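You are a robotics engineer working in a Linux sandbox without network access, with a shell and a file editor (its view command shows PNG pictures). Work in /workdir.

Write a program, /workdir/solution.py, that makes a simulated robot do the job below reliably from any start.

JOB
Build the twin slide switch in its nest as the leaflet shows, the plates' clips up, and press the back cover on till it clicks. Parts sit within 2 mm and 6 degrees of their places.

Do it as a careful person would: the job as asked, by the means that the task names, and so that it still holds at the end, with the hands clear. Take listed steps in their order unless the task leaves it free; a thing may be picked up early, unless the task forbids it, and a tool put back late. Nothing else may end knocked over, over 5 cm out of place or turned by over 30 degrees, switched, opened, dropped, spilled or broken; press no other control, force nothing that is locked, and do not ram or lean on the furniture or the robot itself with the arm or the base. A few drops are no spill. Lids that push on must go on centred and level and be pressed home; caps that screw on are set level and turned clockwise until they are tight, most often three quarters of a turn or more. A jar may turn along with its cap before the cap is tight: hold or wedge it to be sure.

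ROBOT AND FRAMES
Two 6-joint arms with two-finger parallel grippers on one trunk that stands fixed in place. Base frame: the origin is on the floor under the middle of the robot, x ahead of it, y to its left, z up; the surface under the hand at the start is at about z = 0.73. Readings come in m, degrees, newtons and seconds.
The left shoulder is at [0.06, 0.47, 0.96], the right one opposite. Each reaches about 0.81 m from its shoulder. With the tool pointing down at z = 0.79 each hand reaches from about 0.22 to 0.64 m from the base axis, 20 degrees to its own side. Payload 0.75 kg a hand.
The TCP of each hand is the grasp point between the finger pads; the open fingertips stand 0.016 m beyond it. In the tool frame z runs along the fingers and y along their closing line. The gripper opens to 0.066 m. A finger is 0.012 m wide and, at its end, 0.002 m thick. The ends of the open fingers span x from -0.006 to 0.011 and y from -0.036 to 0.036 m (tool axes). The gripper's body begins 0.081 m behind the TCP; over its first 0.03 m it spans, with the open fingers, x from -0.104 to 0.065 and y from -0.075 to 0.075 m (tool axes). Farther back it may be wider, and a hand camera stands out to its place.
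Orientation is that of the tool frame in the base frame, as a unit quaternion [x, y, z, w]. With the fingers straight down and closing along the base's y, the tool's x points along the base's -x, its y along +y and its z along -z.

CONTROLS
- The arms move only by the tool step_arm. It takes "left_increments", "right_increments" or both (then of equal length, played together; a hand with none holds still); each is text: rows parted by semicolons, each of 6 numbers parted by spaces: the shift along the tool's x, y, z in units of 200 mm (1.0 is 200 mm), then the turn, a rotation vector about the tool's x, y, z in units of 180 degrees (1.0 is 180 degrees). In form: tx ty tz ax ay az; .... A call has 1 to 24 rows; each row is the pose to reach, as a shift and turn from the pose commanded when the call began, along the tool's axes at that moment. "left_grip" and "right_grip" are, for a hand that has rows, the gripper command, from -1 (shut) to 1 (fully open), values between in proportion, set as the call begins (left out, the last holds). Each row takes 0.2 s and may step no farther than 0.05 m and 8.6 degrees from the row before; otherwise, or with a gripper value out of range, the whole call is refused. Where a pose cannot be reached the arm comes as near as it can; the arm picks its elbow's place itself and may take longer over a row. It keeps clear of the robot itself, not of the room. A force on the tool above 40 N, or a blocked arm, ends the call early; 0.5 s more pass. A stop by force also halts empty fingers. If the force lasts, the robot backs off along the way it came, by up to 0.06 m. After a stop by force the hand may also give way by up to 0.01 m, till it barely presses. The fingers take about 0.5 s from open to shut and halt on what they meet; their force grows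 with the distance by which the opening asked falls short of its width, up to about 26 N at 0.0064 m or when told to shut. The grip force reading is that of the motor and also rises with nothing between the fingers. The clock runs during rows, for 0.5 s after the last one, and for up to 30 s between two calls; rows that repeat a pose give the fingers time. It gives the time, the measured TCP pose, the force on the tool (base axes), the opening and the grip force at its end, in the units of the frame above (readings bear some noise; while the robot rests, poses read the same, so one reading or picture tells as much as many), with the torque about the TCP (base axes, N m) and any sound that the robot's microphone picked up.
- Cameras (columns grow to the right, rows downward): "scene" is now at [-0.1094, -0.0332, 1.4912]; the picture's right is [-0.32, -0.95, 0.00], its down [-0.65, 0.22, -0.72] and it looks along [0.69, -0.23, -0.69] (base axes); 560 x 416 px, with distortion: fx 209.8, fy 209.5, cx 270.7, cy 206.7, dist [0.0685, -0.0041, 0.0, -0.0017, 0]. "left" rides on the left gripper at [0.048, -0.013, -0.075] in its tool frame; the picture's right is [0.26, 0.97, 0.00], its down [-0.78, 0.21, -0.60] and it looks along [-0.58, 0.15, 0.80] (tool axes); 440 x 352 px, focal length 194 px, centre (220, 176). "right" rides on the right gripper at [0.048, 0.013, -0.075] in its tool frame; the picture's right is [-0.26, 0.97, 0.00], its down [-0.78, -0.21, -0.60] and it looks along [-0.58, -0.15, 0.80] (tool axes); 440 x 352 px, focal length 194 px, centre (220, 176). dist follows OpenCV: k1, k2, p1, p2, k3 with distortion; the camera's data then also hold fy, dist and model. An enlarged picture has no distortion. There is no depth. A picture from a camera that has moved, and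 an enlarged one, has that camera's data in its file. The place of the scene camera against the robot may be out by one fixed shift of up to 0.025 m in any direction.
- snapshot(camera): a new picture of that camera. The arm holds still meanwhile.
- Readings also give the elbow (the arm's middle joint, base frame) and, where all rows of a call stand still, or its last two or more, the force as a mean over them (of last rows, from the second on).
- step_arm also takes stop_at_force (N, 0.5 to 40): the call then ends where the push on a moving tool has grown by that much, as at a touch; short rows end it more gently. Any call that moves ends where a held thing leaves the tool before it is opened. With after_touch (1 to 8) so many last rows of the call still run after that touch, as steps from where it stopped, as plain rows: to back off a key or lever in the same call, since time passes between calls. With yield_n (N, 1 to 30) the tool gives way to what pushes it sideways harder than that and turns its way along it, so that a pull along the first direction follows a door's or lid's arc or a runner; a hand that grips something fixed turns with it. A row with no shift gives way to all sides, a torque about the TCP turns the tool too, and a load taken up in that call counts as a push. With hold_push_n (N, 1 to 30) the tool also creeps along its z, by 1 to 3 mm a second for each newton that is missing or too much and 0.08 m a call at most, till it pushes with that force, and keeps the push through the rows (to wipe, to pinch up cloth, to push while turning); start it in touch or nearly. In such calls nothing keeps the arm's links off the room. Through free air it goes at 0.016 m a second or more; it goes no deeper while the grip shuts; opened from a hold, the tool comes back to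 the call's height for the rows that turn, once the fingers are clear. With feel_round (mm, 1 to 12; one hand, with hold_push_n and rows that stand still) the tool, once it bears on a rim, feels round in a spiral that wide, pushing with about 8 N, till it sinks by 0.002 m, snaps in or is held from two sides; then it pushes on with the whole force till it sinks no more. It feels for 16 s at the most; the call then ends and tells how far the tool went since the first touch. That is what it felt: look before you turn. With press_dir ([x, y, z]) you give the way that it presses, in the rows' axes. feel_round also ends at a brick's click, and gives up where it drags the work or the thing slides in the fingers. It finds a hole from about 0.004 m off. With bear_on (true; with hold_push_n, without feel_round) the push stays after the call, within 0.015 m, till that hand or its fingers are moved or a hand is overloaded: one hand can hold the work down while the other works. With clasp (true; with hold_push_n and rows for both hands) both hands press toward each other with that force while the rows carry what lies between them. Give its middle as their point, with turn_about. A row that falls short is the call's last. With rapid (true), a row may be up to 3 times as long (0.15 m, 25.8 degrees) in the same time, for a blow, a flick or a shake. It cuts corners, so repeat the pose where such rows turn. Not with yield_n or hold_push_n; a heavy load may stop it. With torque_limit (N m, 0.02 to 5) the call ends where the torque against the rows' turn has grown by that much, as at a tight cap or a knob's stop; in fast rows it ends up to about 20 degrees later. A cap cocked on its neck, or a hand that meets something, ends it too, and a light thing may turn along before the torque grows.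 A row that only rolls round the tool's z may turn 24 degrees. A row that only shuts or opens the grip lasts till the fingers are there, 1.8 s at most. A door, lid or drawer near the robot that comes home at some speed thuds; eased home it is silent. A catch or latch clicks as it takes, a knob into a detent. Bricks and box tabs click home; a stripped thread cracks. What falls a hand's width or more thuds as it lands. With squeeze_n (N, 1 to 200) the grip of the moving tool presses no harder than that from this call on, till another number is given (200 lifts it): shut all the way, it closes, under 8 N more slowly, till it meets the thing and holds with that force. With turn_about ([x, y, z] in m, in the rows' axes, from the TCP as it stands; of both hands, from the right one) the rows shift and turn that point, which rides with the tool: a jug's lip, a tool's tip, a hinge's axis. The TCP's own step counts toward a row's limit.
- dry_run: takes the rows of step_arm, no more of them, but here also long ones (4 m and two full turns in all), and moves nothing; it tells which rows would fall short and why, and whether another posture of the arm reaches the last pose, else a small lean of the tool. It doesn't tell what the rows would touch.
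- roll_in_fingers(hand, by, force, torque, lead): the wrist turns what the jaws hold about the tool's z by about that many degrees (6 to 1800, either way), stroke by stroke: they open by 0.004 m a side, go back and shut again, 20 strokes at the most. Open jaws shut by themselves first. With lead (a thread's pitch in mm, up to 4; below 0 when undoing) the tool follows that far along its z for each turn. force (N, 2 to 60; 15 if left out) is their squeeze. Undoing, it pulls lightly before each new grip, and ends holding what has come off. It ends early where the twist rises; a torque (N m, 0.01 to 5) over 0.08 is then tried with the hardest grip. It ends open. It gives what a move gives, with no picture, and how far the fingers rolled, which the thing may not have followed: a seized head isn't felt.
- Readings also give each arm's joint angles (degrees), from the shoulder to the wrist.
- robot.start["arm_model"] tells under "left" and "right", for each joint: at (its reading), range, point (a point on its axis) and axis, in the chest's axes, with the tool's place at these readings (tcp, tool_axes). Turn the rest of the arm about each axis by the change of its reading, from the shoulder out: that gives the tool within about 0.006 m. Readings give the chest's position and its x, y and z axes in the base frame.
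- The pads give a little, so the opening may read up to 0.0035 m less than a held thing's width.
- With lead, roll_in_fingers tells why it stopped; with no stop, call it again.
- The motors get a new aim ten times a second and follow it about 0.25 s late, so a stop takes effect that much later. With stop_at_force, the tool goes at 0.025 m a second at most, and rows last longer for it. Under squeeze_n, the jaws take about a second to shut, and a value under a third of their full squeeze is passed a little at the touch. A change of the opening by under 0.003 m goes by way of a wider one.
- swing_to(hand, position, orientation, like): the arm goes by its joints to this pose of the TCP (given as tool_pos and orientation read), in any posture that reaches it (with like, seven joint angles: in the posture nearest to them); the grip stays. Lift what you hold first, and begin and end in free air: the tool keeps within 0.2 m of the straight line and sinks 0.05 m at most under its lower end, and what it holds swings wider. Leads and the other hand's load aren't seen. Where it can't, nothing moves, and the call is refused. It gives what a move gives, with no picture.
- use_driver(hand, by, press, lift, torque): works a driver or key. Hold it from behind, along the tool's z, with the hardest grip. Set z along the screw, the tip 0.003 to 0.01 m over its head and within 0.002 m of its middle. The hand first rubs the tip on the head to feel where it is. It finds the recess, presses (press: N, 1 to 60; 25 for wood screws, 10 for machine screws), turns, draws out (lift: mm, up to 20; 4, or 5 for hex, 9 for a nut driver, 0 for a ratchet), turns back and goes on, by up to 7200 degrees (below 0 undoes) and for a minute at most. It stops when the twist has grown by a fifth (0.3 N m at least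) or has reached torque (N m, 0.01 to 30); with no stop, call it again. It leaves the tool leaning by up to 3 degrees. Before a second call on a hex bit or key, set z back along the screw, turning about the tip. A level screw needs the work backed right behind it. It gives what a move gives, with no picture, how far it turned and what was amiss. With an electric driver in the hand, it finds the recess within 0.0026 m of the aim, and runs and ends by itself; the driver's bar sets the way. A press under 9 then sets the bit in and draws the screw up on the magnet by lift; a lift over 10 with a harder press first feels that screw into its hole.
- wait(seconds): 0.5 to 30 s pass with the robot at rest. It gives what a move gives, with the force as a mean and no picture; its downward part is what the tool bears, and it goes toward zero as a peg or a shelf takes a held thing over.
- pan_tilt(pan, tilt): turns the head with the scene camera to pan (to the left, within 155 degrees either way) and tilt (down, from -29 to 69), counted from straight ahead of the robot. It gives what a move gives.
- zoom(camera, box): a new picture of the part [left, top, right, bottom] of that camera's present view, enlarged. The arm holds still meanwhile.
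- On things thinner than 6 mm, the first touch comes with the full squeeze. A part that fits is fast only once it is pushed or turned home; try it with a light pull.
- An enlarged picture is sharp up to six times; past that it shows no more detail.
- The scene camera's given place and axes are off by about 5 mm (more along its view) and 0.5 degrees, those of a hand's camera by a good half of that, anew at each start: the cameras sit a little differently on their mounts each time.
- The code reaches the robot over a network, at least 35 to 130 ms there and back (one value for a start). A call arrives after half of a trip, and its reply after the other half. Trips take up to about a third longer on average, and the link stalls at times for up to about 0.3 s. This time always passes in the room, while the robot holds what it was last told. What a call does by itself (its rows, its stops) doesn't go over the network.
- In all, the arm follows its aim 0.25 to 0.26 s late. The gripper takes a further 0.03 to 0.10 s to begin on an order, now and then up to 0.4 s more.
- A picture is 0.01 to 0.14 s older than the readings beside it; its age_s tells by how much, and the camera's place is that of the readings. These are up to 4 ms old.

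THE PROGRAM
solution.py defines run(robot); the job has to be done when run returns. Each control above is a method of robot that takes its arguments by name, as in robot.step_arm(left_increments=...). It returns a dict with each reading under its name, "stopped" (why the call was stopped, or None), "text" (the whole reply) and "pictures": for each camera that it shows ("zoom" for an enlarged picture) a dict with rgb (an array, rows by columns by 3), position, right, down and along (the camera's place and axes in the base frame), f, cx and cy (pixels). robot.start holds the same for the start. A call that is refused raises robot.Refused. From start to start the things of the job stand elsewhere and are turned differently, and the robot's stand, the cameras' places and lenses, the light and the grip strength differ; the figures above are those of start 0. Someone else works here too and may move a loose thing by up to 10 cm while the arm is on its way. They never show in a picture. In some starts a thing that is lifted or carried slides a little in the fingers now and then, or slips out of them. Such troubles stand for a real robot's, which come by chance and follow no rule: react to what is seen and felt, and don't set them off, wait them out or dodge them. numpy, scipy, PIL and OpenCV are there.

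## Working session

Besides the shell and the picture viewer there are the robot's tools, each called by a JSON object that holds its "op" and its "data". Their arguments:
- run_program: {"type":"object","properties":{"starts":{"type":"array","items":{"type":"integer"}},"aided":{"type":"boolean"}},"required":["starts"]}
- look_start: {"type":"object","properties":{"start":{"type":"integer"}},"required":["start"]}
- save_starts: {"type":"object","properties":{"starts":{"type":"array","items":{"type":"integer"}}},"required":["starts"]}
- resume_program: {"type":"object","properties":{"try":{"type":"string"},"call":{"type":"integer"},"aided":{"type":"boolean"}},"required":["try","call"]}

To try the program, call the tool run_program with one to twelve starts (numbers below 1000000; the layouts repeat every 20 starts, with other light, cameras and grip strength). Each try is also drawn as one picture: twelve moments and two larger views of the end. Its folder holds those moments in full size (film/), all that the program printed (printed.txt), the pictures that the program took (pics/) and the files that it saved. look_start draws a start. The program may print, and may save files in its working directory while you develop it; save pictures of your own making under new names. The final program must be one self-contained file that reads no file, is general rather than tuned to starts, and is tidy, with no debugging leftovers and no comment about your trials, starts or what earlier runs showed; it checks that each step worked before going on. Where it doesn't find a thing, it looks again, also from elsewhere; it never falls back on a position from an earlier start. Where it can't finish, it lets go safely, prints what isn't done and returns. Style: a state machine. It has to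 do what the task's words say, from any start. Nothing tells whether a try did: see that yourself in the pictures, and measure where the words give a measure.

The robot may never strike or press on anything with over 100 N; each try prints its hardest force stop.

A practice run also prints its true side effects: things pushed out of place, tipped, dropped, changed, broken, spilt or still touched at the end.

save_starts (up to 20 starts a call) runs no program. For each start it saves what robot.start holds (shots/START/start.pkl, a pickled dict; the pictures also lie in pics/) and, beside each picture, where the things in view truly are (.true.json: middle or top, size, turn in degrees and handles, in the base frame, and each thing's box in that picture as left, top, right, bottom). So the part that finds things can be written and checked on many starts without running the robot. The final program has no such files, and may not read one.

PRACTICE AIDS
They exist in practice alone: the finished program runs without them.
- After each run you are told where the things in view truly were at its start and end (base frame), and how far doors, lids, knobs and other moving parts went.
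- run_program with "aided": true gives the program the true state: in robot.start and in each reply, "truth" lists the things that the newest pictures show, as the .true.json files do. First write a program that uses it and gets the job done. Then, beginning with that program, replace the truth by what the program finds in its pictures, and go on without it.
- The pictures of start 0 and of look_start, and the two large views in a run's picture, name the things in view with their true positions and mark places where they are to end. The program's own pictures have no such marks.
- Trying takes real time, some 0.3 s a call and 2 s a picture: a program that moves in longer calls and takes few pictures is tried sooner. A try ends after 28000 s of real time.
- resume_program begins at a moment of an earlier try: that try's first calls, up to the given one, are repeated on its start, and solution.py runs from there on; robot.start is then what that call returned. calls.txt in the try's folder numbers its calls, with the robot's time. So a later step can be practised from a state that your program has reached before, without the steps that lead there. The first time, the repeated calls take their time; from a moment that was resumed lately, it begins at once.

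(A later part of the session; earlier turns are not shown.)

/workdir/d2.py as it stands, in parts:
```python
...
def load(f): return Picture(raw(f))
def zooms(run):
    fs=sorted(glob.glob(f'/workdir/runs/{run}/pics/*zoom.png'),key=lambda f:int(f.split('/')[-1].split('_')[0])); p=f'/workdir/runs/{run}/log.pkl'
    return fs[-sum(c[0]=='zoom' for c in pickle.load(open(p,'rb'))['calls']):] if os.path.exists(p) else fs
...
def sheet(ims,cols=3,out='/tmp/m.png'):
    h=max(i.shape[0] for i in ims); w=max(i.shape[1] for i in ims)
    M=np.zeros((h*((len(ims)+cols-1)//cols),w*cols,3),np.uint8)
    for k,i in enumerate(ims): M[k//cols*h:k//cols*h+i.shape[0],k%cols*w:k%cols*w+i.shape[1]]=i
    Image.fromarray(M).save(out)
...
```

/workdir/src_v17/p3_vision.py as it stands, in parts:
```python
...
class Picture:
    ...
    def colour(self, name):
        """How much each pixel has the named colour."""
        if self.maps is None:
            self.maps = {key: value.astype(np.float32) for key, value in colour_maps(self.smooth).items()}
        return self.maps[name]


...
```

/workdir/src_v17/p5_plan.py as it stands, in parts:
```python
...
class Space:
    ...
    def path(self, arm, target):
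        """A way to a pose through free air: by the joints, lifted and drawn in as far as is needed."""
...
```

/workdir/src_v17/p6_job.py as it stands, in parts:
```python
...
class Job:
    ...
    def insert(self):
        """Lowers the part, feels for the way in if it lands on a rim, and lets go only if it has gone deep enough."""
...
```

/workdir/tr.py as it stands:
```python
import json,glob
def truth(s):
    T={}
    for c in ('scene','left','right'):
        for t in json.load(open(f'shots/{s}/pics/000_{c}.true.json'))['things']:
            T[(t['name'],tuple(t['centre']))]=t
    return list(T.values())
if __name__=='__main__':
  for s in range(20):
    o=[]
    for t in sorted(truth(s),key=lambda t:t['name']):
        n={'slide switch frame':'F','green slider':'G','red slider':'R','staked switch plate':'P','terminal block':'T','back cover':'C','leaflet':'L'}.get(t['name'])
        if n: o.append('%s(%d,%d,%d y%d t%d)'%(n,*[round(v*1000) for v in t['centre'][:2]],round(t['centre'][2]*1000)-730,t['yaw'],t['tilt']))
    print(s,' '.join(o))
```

{"op": "run_program", "data": {"starts": [130003,131108,132209,133310,134413,135514,136615,137717,138800,139905,141006,142112]}}

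```text
start 130003: the program ran to its end; ended at 657 s after 406 calls; force stops 0; side effects: none; picture: runs/049_start130003/film.png
truly, at the start (base frame, m): slide switch frame middle [0.589, 0.296, 0.74], turned -119.0 degrees; green slider middle [0.505, 0.08, 0.742], turned -33.0 degrees; red slider middle [0.588, 0.145, 0.742], turned 111.0 degrees; staked switch plate middle [0.47, -0.148, 0.746], turned -83.0 degrees; terminal block middle [0.504, -0.311, 0.739], turned -156.0 degrees; staked switch plate middle [0.519, -0.162, 0.746], turned -88.0 degrees; terminal block middle [0.403, -0.091, 0.739], turned -66.0 degrees; back cover middle [0.304, -0.165, 0.742], turned 137.0 degrees; nest insert middle [0.465, -0.445, 0.737], turned -94.0 degrees; guide pillar middle [0.65, -0.39, 0.78], turned -90.0 degrees; guide pillar middle [0.65, -0.43, 0.78], turned -90.0 degrees; leaflet middle [0.784, -0.056, 0.863], turned -97.0 degrees
truly, at the end (base frame, m): slide switch frame middle [0.49, -0.031, 0.756], turned 90.0 degrees; green slider middle [0.471, -0.03, 0.748], turned -90.0 degrees; red slider middle [0.508, -0.031, 0.748], turned 90.0 degrees; terminal block middle [0.472, -0.031, 0.772], turned 90.0 degrees; terminal block middle [0.507, -0.03, 0.772], turned -90.0 degrees; back cover middle [0.49, -0.031, 0.763], turned 90.0 degrees; nest insert middle [0.465, -0.445, 0.737], turned -94.0 degrees; die spring middle [0.46, -0.745, 0.752], turned -90.0 degrees; die spring middle [0.46, -0.81, 0.752], turned -90.0 degrees
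the switch plate does not sit right yet
the switch plate does not sit right yet
The switch is built and its cover has clicked home.

start 131108: the program ran to its end; ended at 662 s after 394 calls; force stops 0; side effects: none; picture: runs/049_start131108/film.png
truly, at the start (base frame, m): slide switch frame middle [0.323, -0.017, 0.74], turned 106.0 degrees; green slider middle [0.611, 0.421, 0.742], turned 148.0 degrees; red slider middle [0.476, 0.267, 0.742], turned -11.0 degrees; staked switch plate middle [0.471, -0.005, 0.746], turned -90.0 degrees; terminal block middle [0.395, 0.11, 0.739], turned -141.0 degrees; staked switch plate middle [0.515, -0.004, 0.746], turned -79.0 degrees; terminal block middle [0.57, 0.165, 0.739], turned 132.0 degrees; back cover middle [0.502, -0.136, 0.742], turned 128.0 degrees; nest insert middle [0.465, -0.295, 0.737], turned -94.0 degrees; leaflet middle [0.755, 0.146, 0.863], turned -78.0 degrees
truly, at the end (base frame, m): slide switch frame middle [0.49, 0.12, 0.756], turned -90.0 degrees; green slider middle [0.472, 0.12, 0.748], turned -90.0 degrees; red slider middle [0.508, 0.12, 0.748], turned 90.0 degrees; staked switch plate middle [0.508, 0.119, 0.76], turned -90.0 degrees; terminal block middle [0.508, 0.12, 0.772], turned -90.0 degrees; staked switch plate middle [0.473, 0.12, 0.76], turned -90.0 degrees; terminal block middle [0.473, 0.119, 0.772], turned 90.0 degrees; back cover middle [0.49, 0.12, 0.763], turned -90.0 degrees; die spring middle [0.46, -0.595, 0.752], turned -90.0 degrees; die spring middle [0.46, -0.66, 0.752], turned -90.0 degrees; nest insert middle [0.465, -0.295, 0.737], turned -94.0 degrees; punch plate middle [0.56, -0.635, 0.743], turned -87.0 degrees
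the switch plate does not sit right yet
The switch is built and its cover has clicked home.

start 132209: the program ran to its end; ended at 830 s after 459 calls; force stops 0; side effects: none; picture: runs/049_start132209/film.png
truly, at the start (base frame, m): slide switch frame middle [0.376, 0.111, 0.74], turned -35.0 degrees; green slider middle [0.605, 0.135, 0.742], turned 59.0 degrees; red slider middle [0.416, 0.286, 0.742], turned 38.0 degrees; staked switch plate middle [0.487, -0.056, 0.738], turned -87.0 degrees; terminal block middle [0.582, -0.1, 0.739], turned 24.0 degrees; staked switch plate middle [0.519, -0.055, 0.746], turned -90.0 degrees; terminal block middle [0.355, -0.004, 0.739], turned 138.0 degrees; back cover middle [0.379, -0.095, 0.742], turned -151.0 degrees
truly, at the end (base frame, m): slide switch frame middle [0.49, 0.07, 0.756], turned 91.0 degrees; green slider middle [0.472, 0.07, 0.748], turned 91.0 degrees; red slider middle [0.508, 0.07, 0.748], turned 90.0 degrees; staked switch plate middle [0.472, 0.07, 0.76], turned -89.0 degrees; terminal block middle [0.472, 0.07, 0.772], turned 91.0 degrees; terminal block middle [0.508, 0.07, 0.772], turned 90.0 degrees; back cover middle [0.49, 0.07, 0.763], turned -89.0 degrees; die spring middle [0.46, -0.645, 0.752], turned -90.0 degrees; die spring middle [0.46, -0.71, 0.752], turned -90.0 degrees; nest insert middle [0.465, -0.345, 0.737], turned -94.0 degrees
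the switch plate does not sit right yet
The switch is built and its cover has clicked home.

start 133310: the program ran to its end; ended at 825 s after 481 calls; force stops 0; side effects: none; picture: runs/049_start133310/film.png
truly, at the start (base frame, m): slide switch frame middle [0.356, 0.07, 0.74], turned 65.0 degrees; green slider middle [0.395, 0.251, 0.742], turned -99.0 degrees; red slider middle [0.465, 0.116, 0.742], turned -77.0 degrees; staked switch plate middle [0.471, -0.105, 0.746], turned -90.0 degrees; terminal block middle [0.619, -0.131, 0.739], turned 12.0 degrees; staked switch plate middle [0.519, -0.105, 0.746], turned -90.0 degrees; terminal block middle [0.341, -0.098, 0.739], turned -150.0 degrees; back cover middle [0.56, -0.28, 0.742], turned -71.0 degrees; nest insert middle [0.465, -0.395, 0.737], turned -94.0 degrees; guide pillar middle [0.65, -0.34, 0.78], turned -90.0 degrees
truly, at the end (base frame, m): slide switch frame middle [0.49, 0.02, 0.756], turned 90.0 degrees; green slider middle [0.472, 0.02, 0.748], turned -90.0 degrees; red slider middle [0.508, 0.021, 0.748], turned -90.0 degrees; staked switch plate middle [0.507, 0.021, 0.76], turned -90.0 degrees; terminal block middle [0.508, 0.021, 0.772], turned 90.0 degrees; terminal block middle [0.472, 0.021, 0.772], turned 90.0 degrees; back cover middle [0.49, 0.02, 0.763], turned -90.0 degrees; die spring middle [0.46, -0.695, 0.752], turned -90.0 degrees; nest insert middle [0.465, -0.395, 0.737], turned -94.0 degrees; die spring middle [0.46, -0.76, 0.752], turned -90.0 degrees
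the switch plate does not sit right yet
the other switch plate has been shaken off its middle
The switch is built and its cover has clicked home.

start 134413: the program ran to its end; ended at 816 s after 493 calls; force stops 0; side effects: none; picture: runs/049_start134413/film.png
truly, at the start (base frame, m): slide switch frame middle [0.505, 0.199, 0.74], turned 163.0 degrees; green slider middle [0.522, 0.133, 0.737], turned 176.0 degrees; red slider middle [0.621, 0.142, 0.742], turned 97.0 degrees; staked switch plate middle [0.485, -0.059, 0.738], turned -92.0 degrees; terminal block middle [0.304, 0.043, 0.739], turned -94.0 degrees; staked switch plate middle [0.519, -0.055, 0.746], turned -90.0 degrees; terminal block middle [0.385, 0.086, 0.739], turned 41.0 degrees; back cover middle [0.589, -0.169, 0.742], turned -39.0 degrees; leaflet middle [0.767, 0.145, 0.863], turned -92.0 degrees; nest insert middle [0.465, -0.345, 0.737], turned -94.0 degrees
truly, at the end (base frame, m): slide switch frame middle [0.49, 0.07, 0.756], turned -90.0 degrees; green slider middle [0.472, 0.069, 0.748], turned -90.0 degrees; terminal block middle [0.472, 0.069, 0.772], turned 90.0 degrees; terminal block middle [0.508, 0.069, 0.772], turned 90.0 degrees; back cover middle [0.49, 0.07, 0.763], turned 90.0 degrees; die spring middle [0.46, -0.645, 0.752], turned -90.0 degrees; die spring middle [0.46, -0.71, 0.752], turned -90.0 degrees; nest insert middle [0.465, -0.345, 0.737], turned -94.0 degrees
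The switch is built and its cover has clicked home.

start 135514: the program ran to its end; ended at 703 s after 405 calls; force stops 0; side effects: none; picture: runs/049_start135514/film.png
truly, at the start (base frame, m): slide switch frame middle [0.571, 0.126, 0.74], turned 164.0 degrees; green slider middle [0.548, 0.382, 0.742], turned 85.0 degrees; red slider middle [0.353, 0.179, 0.742], turned 119.0 degrees; staked switch plate middle [0.471, -0.105, 0.746], turned -90.0 degrees; terminal block middle [0.585, -0.23, 0.739], turned 151.0 degrees; staked switch plate middle [0.519, -0.105, 0.746], turned -90.0 degrees; terminal block middle [0.402, 0.054, 0.739], turned -35.0 degrees; back cover middle [0.351, -0.23, 0.742], turned -23.0 degrees; nest insert middle [0.465, -0.395, 0.737], turned -94.0 degrees; guide pillar middle [0.65, -0.34, 0.78], turned -90.0 degrees
truly, at the end (base frame, m): slide switch frame middle [0.49, 0.02, 0.756], turned -90.0 degrees; red slider middle [0.508, 0.02, 0.748], turned -90.0 degrees; staked switch plate middle [0.508, 0.019, 0.76], turned -90.0 degrees; terminal block middle [0.473, 0.02, 0.772], turned -90.0 degrees; staked switch plate middle [0.473, 0.021, 0.76], turned -90.0 degrees; terminal block middle [0.508, 0.019, 0.772], turned -90.0 degrees; back cover middle [0.49, 0.02, 0.763], turned 90.0 degrees; die spring middle [0.46, -0.695, 0.752], turned -90.0 degrees; nest insert middle [0.465, -0.395, 0.737], turned -94.0 degrees; die spring middle [0.46, -0.76, 0.752], turned -90.0 degrees
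The switch is built and its cover has clicked home.

start 136615: the program ran to its end; ended at 602 s after 365 calls; force stops 0; side effects: none; picture: runs/049_start136615/film.png
truly, at the start (base frame, m): slide switch frame middle [0.283, 0.128, 0.74], turned 15.0 degrees; green slider middle [0.554, 0.331, 0.742], turned 149.0 degrees; red slider middle [0.545, 0.15, 0.742], turned -141.0 degrees; staked switch plate middle [0.484, -0.117, 0.738], turned -94.0 degrees; terminal block middle [0.326, -0.151, 0.739], turned -123.0 degrees; staked switch plate middle [0.519, -0.105, 0.746], turned -90.0 degrees; terminal block middle [0.509, -0.219, 0.739], turned 167.0 degrees; back cover middle [0.317, -0.033, 0.742], turned 109.0 degrees; nest insert middle [0.465, -0.395, 0.737], turned -94.0 degrees; guide pillar middle [0.65, -0.34, 0.78], turned -90.0 degrees; guide pillar middle [0.65, -0.38, 0.78], turned -90.0 degrees; staking punch middle [0.65, -0.42, 0.758], turned -90.0 degrees; staking punch middle [0.65, -0.46, 0.758], turned -90.0 degrees
truly, at the end (base frame, m): slide switch frame middle [0.49, 0.02, 0.756], turned -90.0 degrees; red slider middle [0.507, 0.02, 0.748], turned 90.0 degrees; staked switch plate middle [0.472, 0.02, 0.76], turned -90.0 degrees; terminal block middle [0.472, 0.02, 0.772], turned 90.0 degrees; terminal block middle [0.507, 0.02, 0.772], turned -90.0 degrees; back cover middle [0.49, 0.02, 0.763], turned 90.0 degrees; die spring middle [0.46, -0.695, 0.752], turned -90.0 degrees; nest insert middle [0.465, -0.395, 0.737], turned -94.0 degrees; die spring middle [0.46, -0.76, 0.752], turned -90.0 degrees
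The switch is built and its cover has clicked home.

start 137717: the program ran to its end; ended at 800 s after 452 calls; force stops 0; side effects: none; picture: runs/049_start137717/film.png
truly, at the start (base frame, m): slide switch frame middle [0.394, 0.32, 0.74], turned -167.0 degrees; green slider middle [0.583, 0.335, 0.742], turned 167.0 degrees; red slider middle [0.408, 0.057, 0.742], turned -94.0 degrees; staked switch plate middle [0.487, -0.119, 0.738], turned -92.0 degrees; terminal block middle [0.601, 0.103, 0.739], turned 147.0 degrees; staked switch plate middle [0.519, -0.105, 0.746], turned -90.0 degrees; terminal block middle [0.517, -0.209, 0.739], turned 144.0 degrees; back cover middle [0.408, -0.283, 0.742], turned -157.0 degrees; nest insert middle [0.465, -0.395, 0.737], turned -94.0 degrees
truly, at the end (base frame, m): slide switch frame middle [0.489, 0.021, 0.756], turned -90.0 degrees; green slider middle [0.471, 0.021, 0.748], turned 90.0 degrees; red slider middle [0.508, 0.02, 0.748], turned -90.0 degrees; terminal block middle [0.472, 0.02, 0.772], turned 90.0 degrees; terminal block middle [0.508, 0.021, 0.772], turned -90.0 degrees; back cover middle [0.489, 0.021, 0.763], turned 90.0 degrees; die spring middle [0.46, -0.695, 0.752], turned -90.0 degrees; nest insert middle [0.465, -0.395, 0.737], turned -94.0 degrees; die spring middle [0.46, -0.76, 0.752], turned -90.0 degrees
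the switch plate does not sit right yet
the switch plate does not sit right yet
The switch is built and its cover has clicked home.

start 138800: the program ran to its end; ended at 801 s after 453 calls; force stops 0; side effects: none; picture: runs/049_start138800/film.png
truly, at the start (base frame, m): slide switch frame middle [0.368, 0.173, 0.74], turned 2.0 degrees; green slider middle [0.574, 0.241, 0.738], turned -120.0 degrees; red slider middle [0.54, 0.102, 0.742], turned 35.0 degrees; staked switch plate middle [0.484, -0.096, 0.742], turned -77.0 degrees; terminal block middle [0.473, 0.142, 0.739], turned -177.0 degrees; staked switch plate middle [0.519, -0.105, 0.746], turned -90.0 degrees; terminal block middle [0.592, -0.293, 0.739], turned 67.0 degrees; back cover middle [0.3, -0.075, 0.742], turned -18.0 degrees; nest insert middle [0.465, -0.395, 0.737], turned -94.0 degrees; leaflet middle [0.73, -0.033, 0.863], turned -95.0 degrees; guide pillar middle [0.65, -0.34, 0.78], turned -90.0 degrees
truly, at the end (base frame, m): slide switch frame middle [0.489, 0.02, 0.756], turned 90.0 degrees; green slider middle [0.471, 0.02, 0.748], turned 90.0 degrees; red slider middle [0.508, 0.021, 0.748], turned -90.0 degrees; staked switch plate middle [0.472, 0.02, 0.76], turned -90.0 degrees; terminal block middle [0.508, 0.02, 0.772], turned -90.0 degrees; terminal block middle [0.472, 0.021, 0.772], turned 90.0 degrees; back cover middle [0.489, 0.02, 0.763], turned 90.0 degrees; die spring middle [0.46, -0.695, 0.752], turned -90.0 degrees; nest insert middle [0.465, -0.395, 0.737], turned -94.0 degrees; die spring middle [0.46, -0.76, 0.752], turned -90.0 degrees
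The switch is built and its cover has clicked home.

start 139905: the program ran to its end; ended at 679 s after 419 calls; force stops 0; side effects: none; picture: runs/049_start139905/film.png
truly, at the start (base frame, m): slide switch frame middle [0.257, 0.137, 0.74], turned -173.0 degrees; green slider middle [0.458, 0.322, 0.742], turned 149.0 degrees; red slider middle [0.557, -0.015, 0.742], turned -12.0 degrees; staked switch plate middle [0.472, -0.111, 0.746], turned -86.0 degrees; terminal block middle [0.351, 0.013, 0.739], turned -102.0 degrees; staked switch plate middle [0.519, -0.105, 0.746], turned -90.0 degrees; terminal block middle [0.326, -0.114, 0.739], turned -81.0 degrees; back cover middle [0.542, -0.221, 0.742], turned 134.0 degrees; nest insert middle [0.465, -0.395, 0.737], turned -94.0 degrees; leaflet middle [0.773, 0.025, 0.863], turned -90.0 degrees
truly, at the end (base frame, m): slide switch frame middle [0.49, 0.02, 0.756], turned -90.0 degrees; green slider middle [0.472, 0.021, 0.748], turned -90.0 degrees; staked switch plate middle [0.507, 0.02, 0.76], turned -90.0 degrees; terminal block middle [0.507, 0.021, 0.772], turned -90.0 degrees; staked switch plate middle [0.472, 0.02, 0.76], turned -90.0 degrees; terminal block middle [0.472, 0.02, 0.772], turned -90.0 degrees; back cover middle [0.49, 0.02, 0.763], turned -90.0 degrees; die spring middle [0.46, -0.695, 0.752], turned -90.0 degrees; nest insert middle [0.465, -0.395, 0.737], turned -94.0 degrees; die spring middle [0.46, -0.76, 0.752], turned -90.0 degrees
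The switch is built and its cover has clicked home.

start 141006: the program ran to its end; ended at 905 s after 522 calls; force stops 0; side effects: none; picture: runs/049_start141006/film.png
truly, at the start (base frame, m): slide switch frame middle [0.379, -0.151, 0.74], turned 7.0 degrees; green slider middle [0.486, 0.077, 0.745], turned -30.0 degrees; red slider middle [0.554, 0.188, 0.742], turned 102.0 degrees; staked switch plate middle [0.481, -0.049, 0.743], turned -83.0 degrees; terminal block middle [0.365, -0.244, 0.739], turned -30.0 degrees; staked switch plate middle [0.518, -0.046, 0.746], turned -92.0 degrees; terminal block middle [0.363, 0.069, 0.739], turned 139.0 degrees; back cover middle [0.502, -0.206, 0.742], turned -103.0 degrees; nest insert middle [0.465, -0.345, 0.737], turned -94.0 degrees; guide pillar middle [0.65, -0.29, 0.78], turned -90.0 degrees
truly, at the end (base frame, m): slide switch frame middle [0.49, 0.07, 0.756], turned -90.0 degrees; green slider middle [0.471, 0.07, 0.748], turned -89.0 degrees; red slider middle [0.508, 0.07, 0.748], turned 90.0 degrees; terminal block middle [0.472, 0.07, 0.772], turned -90.0 degrees; terminal block middle [0.508, 0.07, 0.772], turned -90.0 degrees; back cover middle [0.49, 0.07, 0.763], turned -90.0 degrees; die spring middle [0.46, -0.645, 0.752], turned -90.0 degrees; die spring middle [0.46, -0.71, 0.752], turned -90.0 degrees; nest insert middle [0.465, -0.345, 0.737], turned -94.0 degrees
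The switch is built and its cover has clicked home.

start 142112: the program ran to its end; ended at 740 s after 452 calls; force stops 0; side effects: none; picture: runs/049_start142112/film.png
truly, at the start (base frame, m): slide switch frame middle [0.378, 0.023, 0.74], turned 101.0 degrees; green slider middle [0.477, 0.228, 0.742], turned -149.0 degrees; red slider middle [0.464, -0.145, 0.742], turned 58.0 degrees; staked switch plate middle [0.471, -0.205, 0.746], turned -90.0 degrees; terminal block middle [0.474, -0.349, 0.739], turned 18.0 degrees; staked switch plate middle [0.503, -0.201, 0.738], turned -89.0 degrees; terminal block middle [0.405, -0.293, 0.739], turned 35.0 degrees; back cover middle [0.294, -0.349, 0.742], turned -66.0 degrees; nest insert middle [0.465, -0.495, 0.737], turned -94.0 degrees; guide pillar middle [0.65, -0.44, 0.78], turned -90.0 degrees
truly, at the end (base frame, m): slide switch frame middle [0.49, -0.08, 0.756], turned 90.0 degrees; terminal block middle [0.508, -0.08, 0.772], turned -90.0 degrees; terminal block middle [0.472, -0.08, 0.772], turned -90.0 degrees; back cover middle [0.49, -0.08, 0.763], turned -90.0 degrees; nest insert middle [0.465, -0.495, 0.737], turned -94.0 degrees; die spring middle [0.46, -0.795, 0.752], turned -90.0 degrees
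the switch plate does not sit right yet
The switch is built and its cover has clicked home.
```

```bash
cd /workdir && export OMP_NUM_THREADS=1 OPENBLAS_NUM_THREADS=1 && cmp solution.py solution_049.py.bak && wc -l solution.py && python3 clips.py $(ls runs | grep ^049_)
```

```text
1861 solution.py
049_start130003 3; 049_start131108 3; 049_start132209 3; 049_start133310 4; 049_start134413 2; 049_start135514 2; 049_start136615 2; 049_start137717 4; 049_start138800 2; 049_start139905 2; 049_start141006 2; 049_start142112 3; 
```

View /tmp/m.png

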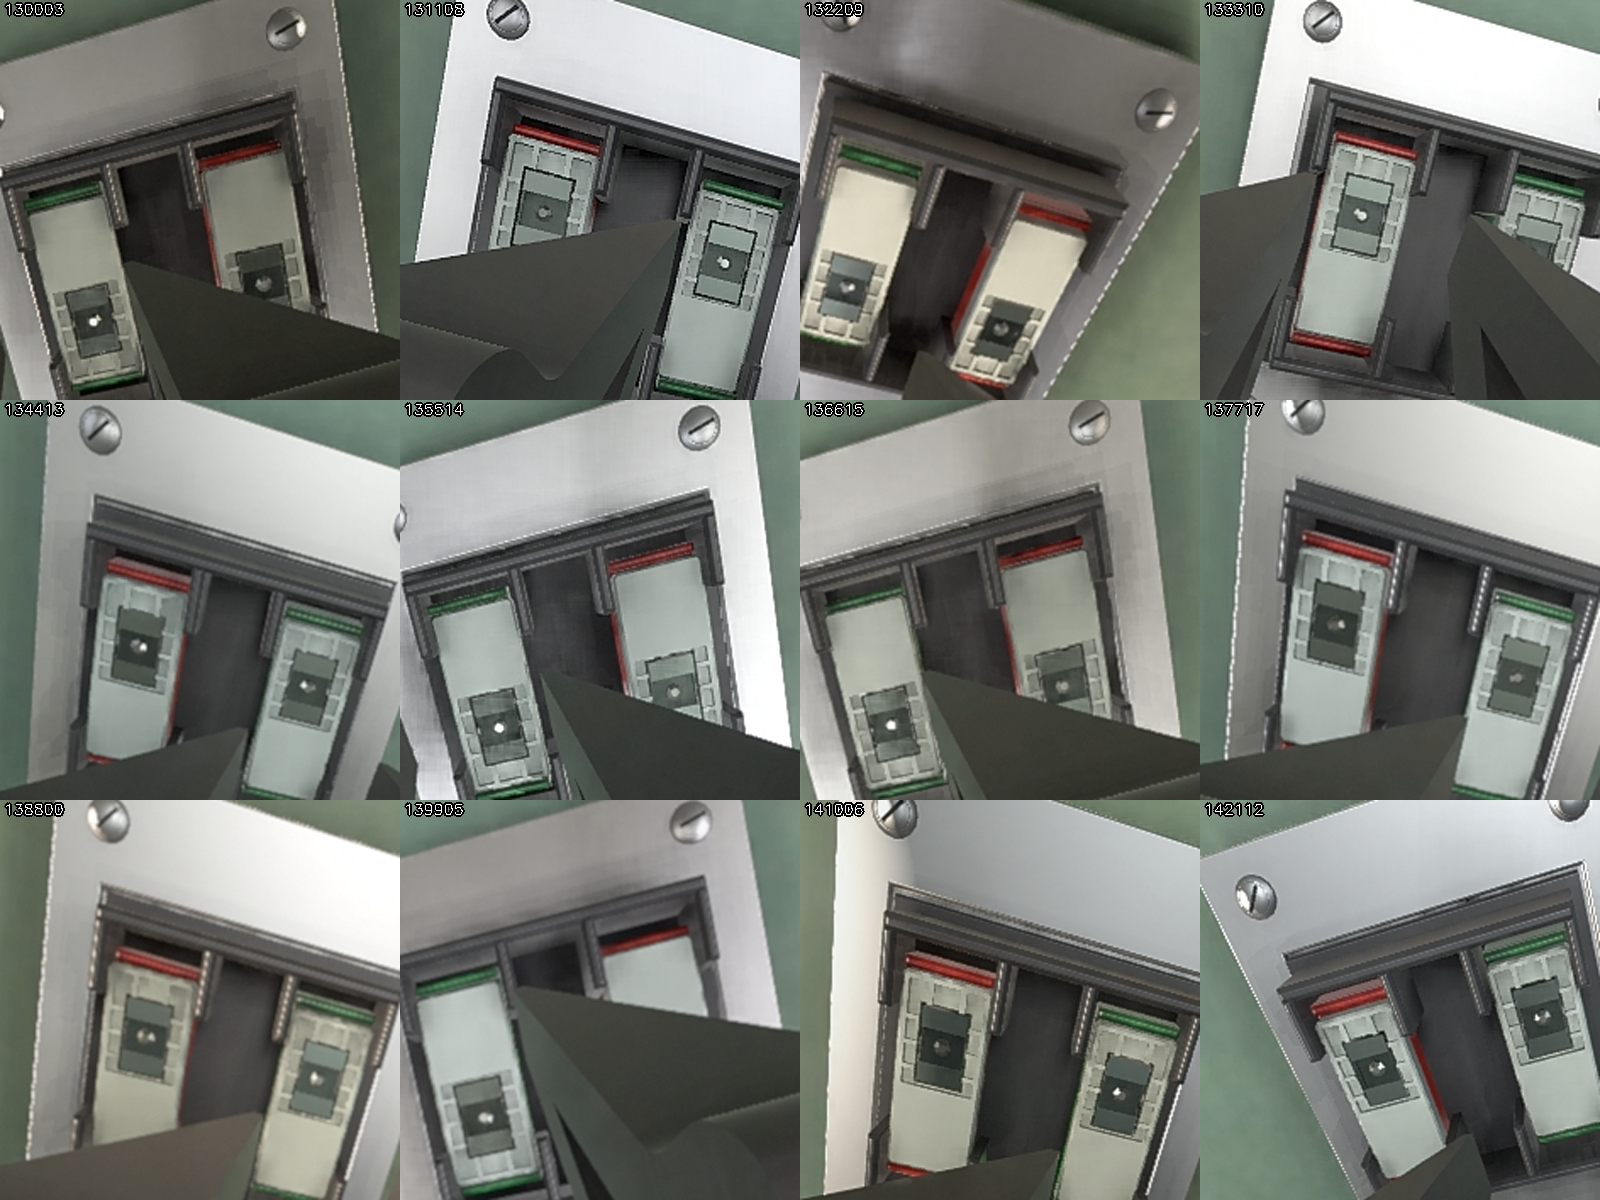

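```bash
cd /workdir && cat clips.py; ls runs/049_start142112 | head; ls runs/049_start142112/pics | tail -20
```

```text
# python3 clips.py RUN... : the picture taken after the second plate was let go (unaided tries) -> /tmp/m.png
from d2 import *
ims=[]
for run in sys.argv[1:]:
    C=[l.split() for l in open(f'runs/{run}/calls.txt')]; C=[(float(c[1]),c[3]) for c in C]
    Zs=dict(zip([i for i,c in enumerate(C) if c[1]=='zoom'],zooms(run)))
    hits=[i for i in Zs if i>50 and [c[1] for c in C[i-3:i]]==['step_arm','step_arm','wait'] and C[i-4][1]!='swing_to' and C[i-2][0]-C[i-3][0]<2.9
          and any(C[j][1]=='step_arm' and C[j-1][1]=='step_arm' and C[j+1][1]=='wait' and 5.1<C[j][0]-C[j-1][0]<5.8 and 5.1<C[j-1][0]-C[j-2][0]<6.2 and all(c[1]=='step_arm' for c in C[j+3:i-1]) for j in range(i-16,i-4))]
    if not hits: print(run,'none'); continue
    pic=load(Zs[hits[-1]]); im=(255*(pic.rgb/255.)**(1/1.3)).astype(np.uint8); h,w=im.shape[:2]
    m=cv2.GaussianBlur(pic.colour('red')+pic.colour('green'),(0,0),w/10); v,u=np.unravel_index(m.argmax(),m.shape)
    r=int(0.27*w); u=int(np.clip((u+w/2)/2,r,w-r)); v=int(np.clip((v+h/2)/2,r,h-r))
    im=cv2.resize(im[v-r:v+r,u-r:u+r],(400,400),interpolation=cv2.INTER_CUBIC)
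    cv2.putText(im,run[9:],(3,14),0,.5,(0,0,0),3); cv2.putText(im,run[9:],(3,14),0,.5,(255,255,255),1); ims.append(im); print(run,len(hits),end='; ')
sheet(ims,4)
calls.txt
film
film.png
pics
printed.txt
solution.py
424_zoom.json
424_zoom.png
433_zoom.json
433_zoom.png
436_zoom.json
436_zoom.png
444_zoom.json
444_zoom.png
447_zoom.json
447_zoom.png
453_zoom.json
453_zoom.png
465_zoom.json
465_zoom.png
468_zoom.json
468_zoom.png
482_zoom.json
482_zoom.png
497_zoom.json
497_zoom.png
```

```bash
cd /workdir && cat runs/049_start139905/printed.txt | head -40; export OMP_NUM_THREADS=1; cat > /tmp/one.py <<'E'
import sys; sys.path.insert(0,'/workdir')
from d2 import *
run='049_start139905'
Z=zooms(run); print(len(Z))
ims=[]
n=len(Z)
for z in Z[int(n*.45):int(n*.8)]:
    pic=load(z); im=(255*(pic.rgb/255.)**(1/1.3)).astype(np.uint8)
    if (pic.colour('red')>0.3).sum()<30: continue
    im=cv2.resize(im,(320,256)); cv2.putText(im,str(z)[-14:],(3,14),0,.5,(255,255,0),1); ims.append(im)
print(len(ims)); sheet(ims[:25],5)
E
python3 /tmp/one.py
```

```text
The switch is built and its cover has clicked home.
80
15
```

View /tmp/m.png

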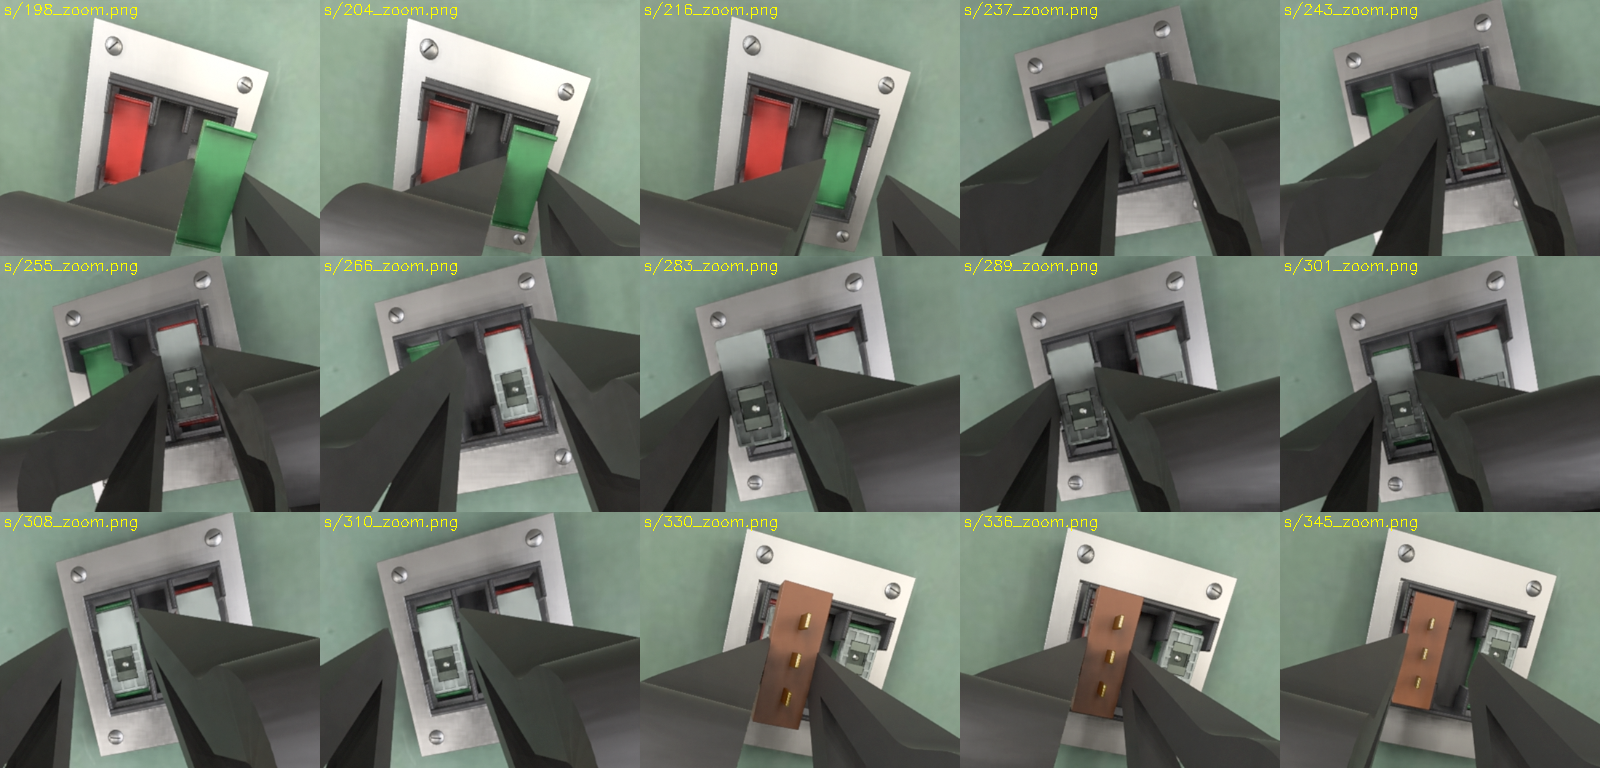

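{"op": "run_program", "data": {"starts": [143001,144102,145204,146307,147411,148516,149618,150719], "aided": false}}

```text
start 143001: the program ran to its end; ended at 796 s after 449 calls; force stops 0; side effects: none; picture: runs/050_start143001/film.png
truly, at the start (base frame, m): slide switch frame middle [0.346, 0.13, 0.74], turned 150.0 degrees; green slider middle [0.552, 0.124, 0.742], turned 116.0 degrees; red slider middle [0.563, 0.062, 0.742], turned 144.0 degrees; staked switch plate middle [0.471, -0.005, 0.746], turned -90.0 degrees; terminal block middle [0.407, -0.139, 0.739], turned 132.0 degrees; staked switch plate middle [0.509, -0.01, 0.743], turned -91.0 degrees; terminal block middle [0.401, 0.051, 0.739], turned -10.0 degrees; back cover middle [0.527, -0.147, 0.742], turned -122.0 degrees; nest insert middle [0.465, -0.295, 0.737], turned -94.0 degrees; guide pillar middle [0.65, -0.24, 0.78], turned -90.0 degrees; guide pillar middle [0.65, -0.28, 0.78], turned -90.0 degrees; staking punch middle [0.65, -0.32, 0.758], turned -90.0 degrees; leaflet middle [0.711, 0.147, 0.863], turned -96.0 degrees; staking punch middle [0.65, -0.36, 0.758], turned -90.0 degrees
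truly, at the end (base frame, m): slide switch frame middle [0.49, 0.12, 0.756], turned 90.0 degrees; green slider middle [0.472, 0.119, 0.748], turned 90.0 degrees; staked switch plate middle [0.507, 0.12, 0.76], turned -90.0 degrees; terminal block middle [0.472, 0.12, 0.772], turned 90.0 degrees; terminal block middle [0.508, 0.119, 0.772], turned -90.0 degrees; back cover middle [0.49, 0.12, 0.763], turned -90.0 degrees; die spring middle [0.46, -0.595, 0.752], turned -90.0 degrees; die spring middle [0.46, -0.66, 0.752], turned -90.0 degrees
the switch plate does not sit right yet
The switch is built and its cover has clicked home.

start 144102: the program ran to its end; ended at 784 s after 464 calls; force stops 0; side effects: none; picture: runs/050_start144102/film.png
truly, at the start (base frame, m): slide switch frame middle [0.31, -0.069, 0.74], turned 56.0 degrees; green slider middle [0.596, 0.107, 0.742], turned -168.0 degrees; red slider middle [0.436, 0.152, 0.742], turned -10.0 degrees; staked switch plate middle [0.483, -0.118, 0.742], turned -101.0 degrees; terminal block middle [0.414, 0.083, 0.739], turned 94.0 degrees; staked switch plate middle [0.518, -0.118, 0.746], turned -92.0 degrees; terminal block middle [0.594, -0.1, 0.739], turned -172.0 degrees; back cover middle [0.546, -0.371, 0.742], turned 16.0 degrees; nest insert middle [0.465, -0.395, 0.737], turned -94.0 degrees
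truly, at the end (base frame, m): slide switch frame middle [0.49, 0.02, 0.756], turned 90.0 degrees; green slider middle [0.471, 0.02, 0.748], turned 90.0 degrees; red slider middle [0.508, 0.02, 0.748], turned -90.0 degrees; staked switch plate middle [0.472, 0.02, 0.76], turned -91.0 degrees; terminal block middle [0.508, 0.019, 0.772], turned 90.0 degrees; terminal block middle [0.472, 0.02, 0.772], turned -90.0 degrees; back cover middle [0.49, 0.02, 0.763], turned 90.0 degrees; die spring middle [0.46, -0.695, 0.752], turned -90.0 degrees; nest insert middle [0.465, -0.395, 0.737], turned -94.0 degrees; die spring middle [0.46, -0.76, 0.752], turned -90.0 degrees
the switch plate does not sit right yet
The switch is built and its cover has clicked home.

start 145204: the program ran to its end; ended at 613 s after 380 calls; force stops 0; side effects: none; picture: runs/050_start145204/film.png
truly, at the start (base frame, m): slide switch frame middle [0.384, -0.095, 0.74], turned 30.0 degrees; green slider middle [0.415, 0.011, 0.742], turned -104.0 degrees; red slider middle [0.554, -0.111, 0.742], turned 22.0 degrees; staked switch plate middle [0.471, -0.205, 0.746], turned -90.0 degrees; terminal block middle [0.618, -0.194, 0.739], turned -88.0 degrees; staked switch plate middle [0.519, -0.205, 0.746], turned -90.0 degrees; terminal block middle [0.379, -0.21, 0.739], turned -109.0 degrees; back cover middle [0.484, -0.356, 0.742], turned -154.0 degrees; nest insert middle [0.465, -0.495, 0.737], turned -94.0 degrees
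truly, at the end (base frame, m): slide switch frame middle [0.489, -0.08, 0.756], turned -90.0 degrees; green slider middle [0.471, -0.081, 0.748], turned -90.0 degrees; staked switch plate middle [0.471, -0.08, 0.76], turned -90.0 degrees; terminal block middle [0.471, -0.081, 0.772], turned -90.0 degrees; terminal block middle [0.507, -0.081, 0.772], turned -90.0 degrees; back cover middle [0.489, -0.08, 0.763], turned -90.0 degrees; nest insert middle [0.465, -0.495, 0.737], turned -94.0 degrees; die spring middle [0.46, -0.795, 0.752], turned -90.0 degrees
the other switch plate has been shaken off its middle
The switch is built and its cover has clicked home.

start 146307: the program ran to its end; ended at 944 s after 564 calls; force stops 0; side effects: none; picture: runs/050_start146307/film.png
truly, at the start (base frame, m): slide switch frame middle [0.484, 0.238, 0.74], turned -74.0 degrees; green slider middle [0.55, 0.421, 0.742], turned -25.0 degrees; red slider middle [0.395, 0.088, 0.742], turned 46.0 degrees; staked switch plate middle [0.481, 0.002, 0.743], turned -88.0 degrees; terminal block middle [0.584, -0.123, 0.739], turned 17.0 degrees; staked switch plate middle [0.519, -0.005, 0.746], turned -90.0 degrees; terminal block middle [0.481, -0.233, 0.739], turned 180.0 degrees; back cover middle [0.294, 0.056, 0.742], turned -139.0 degrees; nest insert middle [0.465, -0.295, 0.737], turned -94.0 degrees; guide pillar middle [0.65, -0.24, 0.78], turned -90.0 degrees; guide pillar middle [0.65, -0.28, 0.78], turned -90.0 degrees; staking punch middle [0.65, -0.32, 0.758], turned -90.0 degrees; staking punch middle [0.65, -0.36, 0.758], turned -90.0 degrees
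truly, at the end (base frame, m): slide switch frame middle [0.49, 0.12, 0.756], turned -90.0 degrees; green slider middle [0.472, 0.12, 0.748], turned 90.0 degrees; red slider middle [0.508, 0.12, 0.748], turned -89.0 degrees; staked switch plate middle [0.472, 0.12, 0.76], turned -89.0 degrees; terminal block middle [0.472, 0.12, 0.772], turned -90.0 degrees; staked switch plate middle [0.507, 0.12, 0.76], turned -90.0 degrees; terminal block middle [0.508, 0.121, 0.772], turned -90.0 degrees; back cover middle [0.49, 0.12, 0.763], turned 90.0 degrees; die spring middle [0.46, -0.595, 0.752], turned -90.0 degrees; die spring middle [0.46, -0.66, 0.752], turned -90.0 degrees; punch plate middle [0.56, -0.635, 0.743], turned -87.0 degrees; nest insert middle [0.465, -0.295, 0.737], turned -94.0 degrees
the switch plate does not sit right yet
the switch plate does not sit right yet
The switch is built and its cover has clicked home.

start 147411: the program ran to its end; ended at 750 s after 422 calls; force stops 0; side effects: none; picture: runs/050_start147411/film.png
truly, at the start (base frame, m): slide switch frame middle [0.605, 0.277, 0.74], turned 93.0 degrees; green slider middle [0.466, 0.36, 0.742], turned 162.0 degrees; red slider middle [0.423, 0.305, 0.742], turned -78.0 degrees; staked switch plate middle [0.483, 0.083, 0.743], turned -99.0 degrees; terminal block middle [0.542, -0.146, 0.739], turned -124.0 degrees; staked switch plate middle [0.519, 0.095, 0.746], turned -90.0 degrees; terminal block middle [0.576, 0.13, 0.739], turned -85.0 degrees; back cover middle [0.386, 0.135, 0.742], turned 35.0 degrees; nest insert middle [0.465, -0.195, 0.737], turned -94.0 degrees; guide pillar middle [0.65, -0.14, 0.78], turned -90.0 degrees; guide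 pillar middle [0.65, -0.18, 0.78], turned -90.0 degrees; staking punch middle [0.65, -0.22, 0.758], turned -90.0 degrees; staking punch middle [0.65, -0.26, 0.758], turned -90.0 degrees; leaflet middle [0.772, 0.304, 0.863], turned -87.0 degrees
truly, at the end (base frame, m): slide switch frame middle [0.491, 0.219, 0.756], turned -90.0 degrees; green slider middle [0.472, 0.219, 0.748], turned -90.0 degrees; red slider middle [0.509, 0.22, 0.748], turned -90.0 degrees; staked switch plate middle [0.472, 0.219, 0.76], turned -90.0 degrees; terminal block middle [0.472, 0.22, 0.772], turned -90.0 degrees; staked switch plate middle [0.509, 0.22, 0.76], turned -90.0 degrees; terminal block middle [0.508, 0.22, 0.772], turned -90.0 degrees; back cover middle [0.491, 0.219, 0.763], turned 90.0 degrees; die spring middle [0.46, -0.56, 0.752], turned -90.0 degrees; die spring middle [0.46, -0.495, 0.752], turned -90.0 degrees; punch plate middle [0.56, -0.535, 0.743], turned -87.0 degrees
The switch is built and its cover has clicked home.

start 148516: the program ran to its end; ended at 645 s after 393 calls; force stops 0; side effects: none; picture: runs/050_start148516/film.png
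truly, at the start (base frame, m): slide switch frame middle [0.448, 0.277, 0.74], turned 127.0 degrees; green slider middle [0.567, -0.134, 0.742], turned -137.0 degrees; red slider middle [0.361, -0.155, 0.742], turned 5.0 degrees; staked switch plate middle [0.471, -0.205, 0.746], turned -90.0 degrees; terminal block middle [0.574, 0.026, 0.739], turned 110.0 degrees; staked switch plate middle [0.506, -0.195, 0.738], turned -93.0 degrees; terminal block middle [0.573, -0.319, 0.739], turned 86.0 degrees; back cover middle [0.302, -0.41, 0.742], turned -122.0 degrees; nest insert middle [0.465, -0.495, 0.737], turned -94.0 degrees; guide pillar middle [0.65, -0.44, 0.78], turned -90.0 degrees; leaflet middle [0.732, -0.139, 0.863], turned -95.0 degrees; guide pillar middle [0.65, -0.48, 0.78], turned -90.0 degrees; staking punch middle [0.65, -0.52, 0.758], turned -90.0 degrees; staking punch middle [0.65, -0.56, 0.758], turned -90.0 degrees
truly, at the end (base frame, m): slide switch frame middle [0.49, -0.08, 0.756], turned 90.0 degrees; red slider middle [0.509, -0.08, 0.748], turned -90.0 degrees; staked switch plate middle [0.508, -0.08, 0.76], turned -90.0 degrees; terminal block middle [0.473, -0.08, 0.772], turned 90.0 degrees; terminal block middle [0.508, -0.08, 0.772], turned 90.0 degrees; back cover middle [0.49, -0.08, 0.763], turned 90.0 degrees; nest insert middle [0.465, -0.495, 0.737], turned -94.0 degrees; die spring middle [0.46, -0.795, 0.752], turned -90.0 degrees
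The switch is built and its cover has clicked home.

start 149618: the program ran to its end; ended at 895 s after 520 calls; force stops 0; side effects: none; picture: runs/050_start149618/film.png
truly, at the start (base frame, m): slide switch frame middle [0.333, 0.112, 0.74], turned -149.0 degrees; green slider middle [0.51, 0.151, 0.738], turned -176.0 degrees; red slider middle [0.417, 0.084, 0.742], turned -136.0 degrees; staked switch plate middle [0.472, -0.055, 0.746], turned -85.0 degrees; terminal block middle [0.411, -0.001, 0.739], turned -121.0 degrees; staked switch plate middle [0.519, -0.055, 0.746], turned -90.0 degrees; terminal block middle [0.416, -0.131, 0.739], turned -93.0 degrees; back cover middle [0.562, -0.219, 0.742], turned -170.0 degrees; nest insert middle [0.465, -0.345, 0.737], turned -94.0 degrees; leaflet middle [0.693, 0.18, 0.863], turned -93.0 degrees; guide pillar middle [0.65, -0.29, 0.78], turned -90.0 degrees; guide pillar middle [0.65, -0.33, 0.78], turned -90.0 degrees
truly, at the end (base frame, m): slide switch frame middle [0.49, 0.07, 0.756], turned 90.0 degrees; green slider middle [0.471, 0.069, 0.748], turned 90.0 degrees; red slider middle [0.508, 0.07, 0.748], turned -90.0 degrees; staked switch plate middle [0.508, 0.07, 0.76], turned -90.0 degrees; terminal block middle [0.508, 0.07, 0.772], turned -90.0 degrees; staked switch plate middle [0.472, 0.07, 0.76], turned -90.0 degrees; terminal block middle [0.472, 0.07, 0.772], turned -90.0 degrees; back cover middle [0.49, 0.07, 0.763], turned -90.0 degrees; die spring middle [0.46, -0.645, 0.752], turned -90.0 degrees; die spring middle [0.46, -0.71, 0.752], turned -90.0 degrees; nest insert middle [0.465, -0.345, 0.737], turned -94.0 degrees; punch plate middle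 [0.56, -0.685, 0.743], turned -87.0 degrees
the switch plate does not sit right yet
The switch is built and its cover has clicked home.

start 150719: the program ran to its end; ended at 748 s after 450 calls; force stops 0; side effects: none; picture: runs/050_start150719/film.png
truly, at the start (base frame, m): slide switch frame middle [0.413, 0.018, 0.74], turned -120.0 degrees; green slider middle [0.376, 0.172, 0.742], turned 109.0 degrees; red slider middle [0.501, 0.059, 0.742], turned -158.0 degrees; staked switch plate middle [0.487, -0.211, 0.738], turned -92.0 degrees; terminal block middle [0.401, -0.219, 0.739], turned 86.0 degrees; staked switch plate middle [0.52, -0.22, 0.746], turned -91.0 degrees; terminal block middle [0.582, -0.129, 0.739], turned -63.0 degrees; back cover middle [0.512, -0.376, 0.742], turned 87.0 degrees; nest insert middle [0.465, -0.495, 0.737], turned -94.0 degrees; guide pillar middle [0.65, -0.44, 0.78], turned -90.0 degrees
truly, at the end (base frame, m): slide switch frame middle [0.489, -0.081, 0.756], turned 90.0 degrees; green slider middle [0.471, -0.08, 0.748], turned 90.0 degrees; red slider middle [0.507, -0.08, 0.748], turned -90.0 degrees; staked switch plate middle [0.471, -0.08, 0.76], turned -90.0 degrees; terminal block middle [0.507, -0.081, 0.772], turned 90.0 degrees; staked switch plate middle [0.508, -0.08, 0.76], turned -90.0 degrees; terminal block middle [0.472, -0.08, 0.772], turned -90.0 degrees; back cover middle [0.489, -0.081, 0.763], turned 90.0 degrees; nest insert middle [0.465, -0.495, 0.737], turned -94.0 degrees; die spring middle [0.46, -0.795, 0.752], turned -90.0 degrees
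The switch is built and its cover has clicked home.
```

```bash
cd /workdir && export OMP_NUM_THREADS=1 OPENBLAS_NUM_THREADS=1 && python3 clips.py $(ls runs | grep ^050_); echo; cmp solution.py solution_049.py.bak && echo same; cat runs/049_*/printed.txt runs/050_*/printed.txt | sort | uniq -c; grep -l -v "^The switch is built" runs/049_*/printed.txt runs/050_*/printed.txt | wc -l
```

```text
050_start143001 3; 050_start144102 3; 050_start145204 3; 050_start146307 3; 050_start147411 2; 050_start148516 2; 050_start149618 3; 050_start150719 2; 
same
     20 The switch is built and its cover has clicked home.
      2 the other switch plate has been shaken off its middle
     13 the switch plate does not sit right yet
11
```

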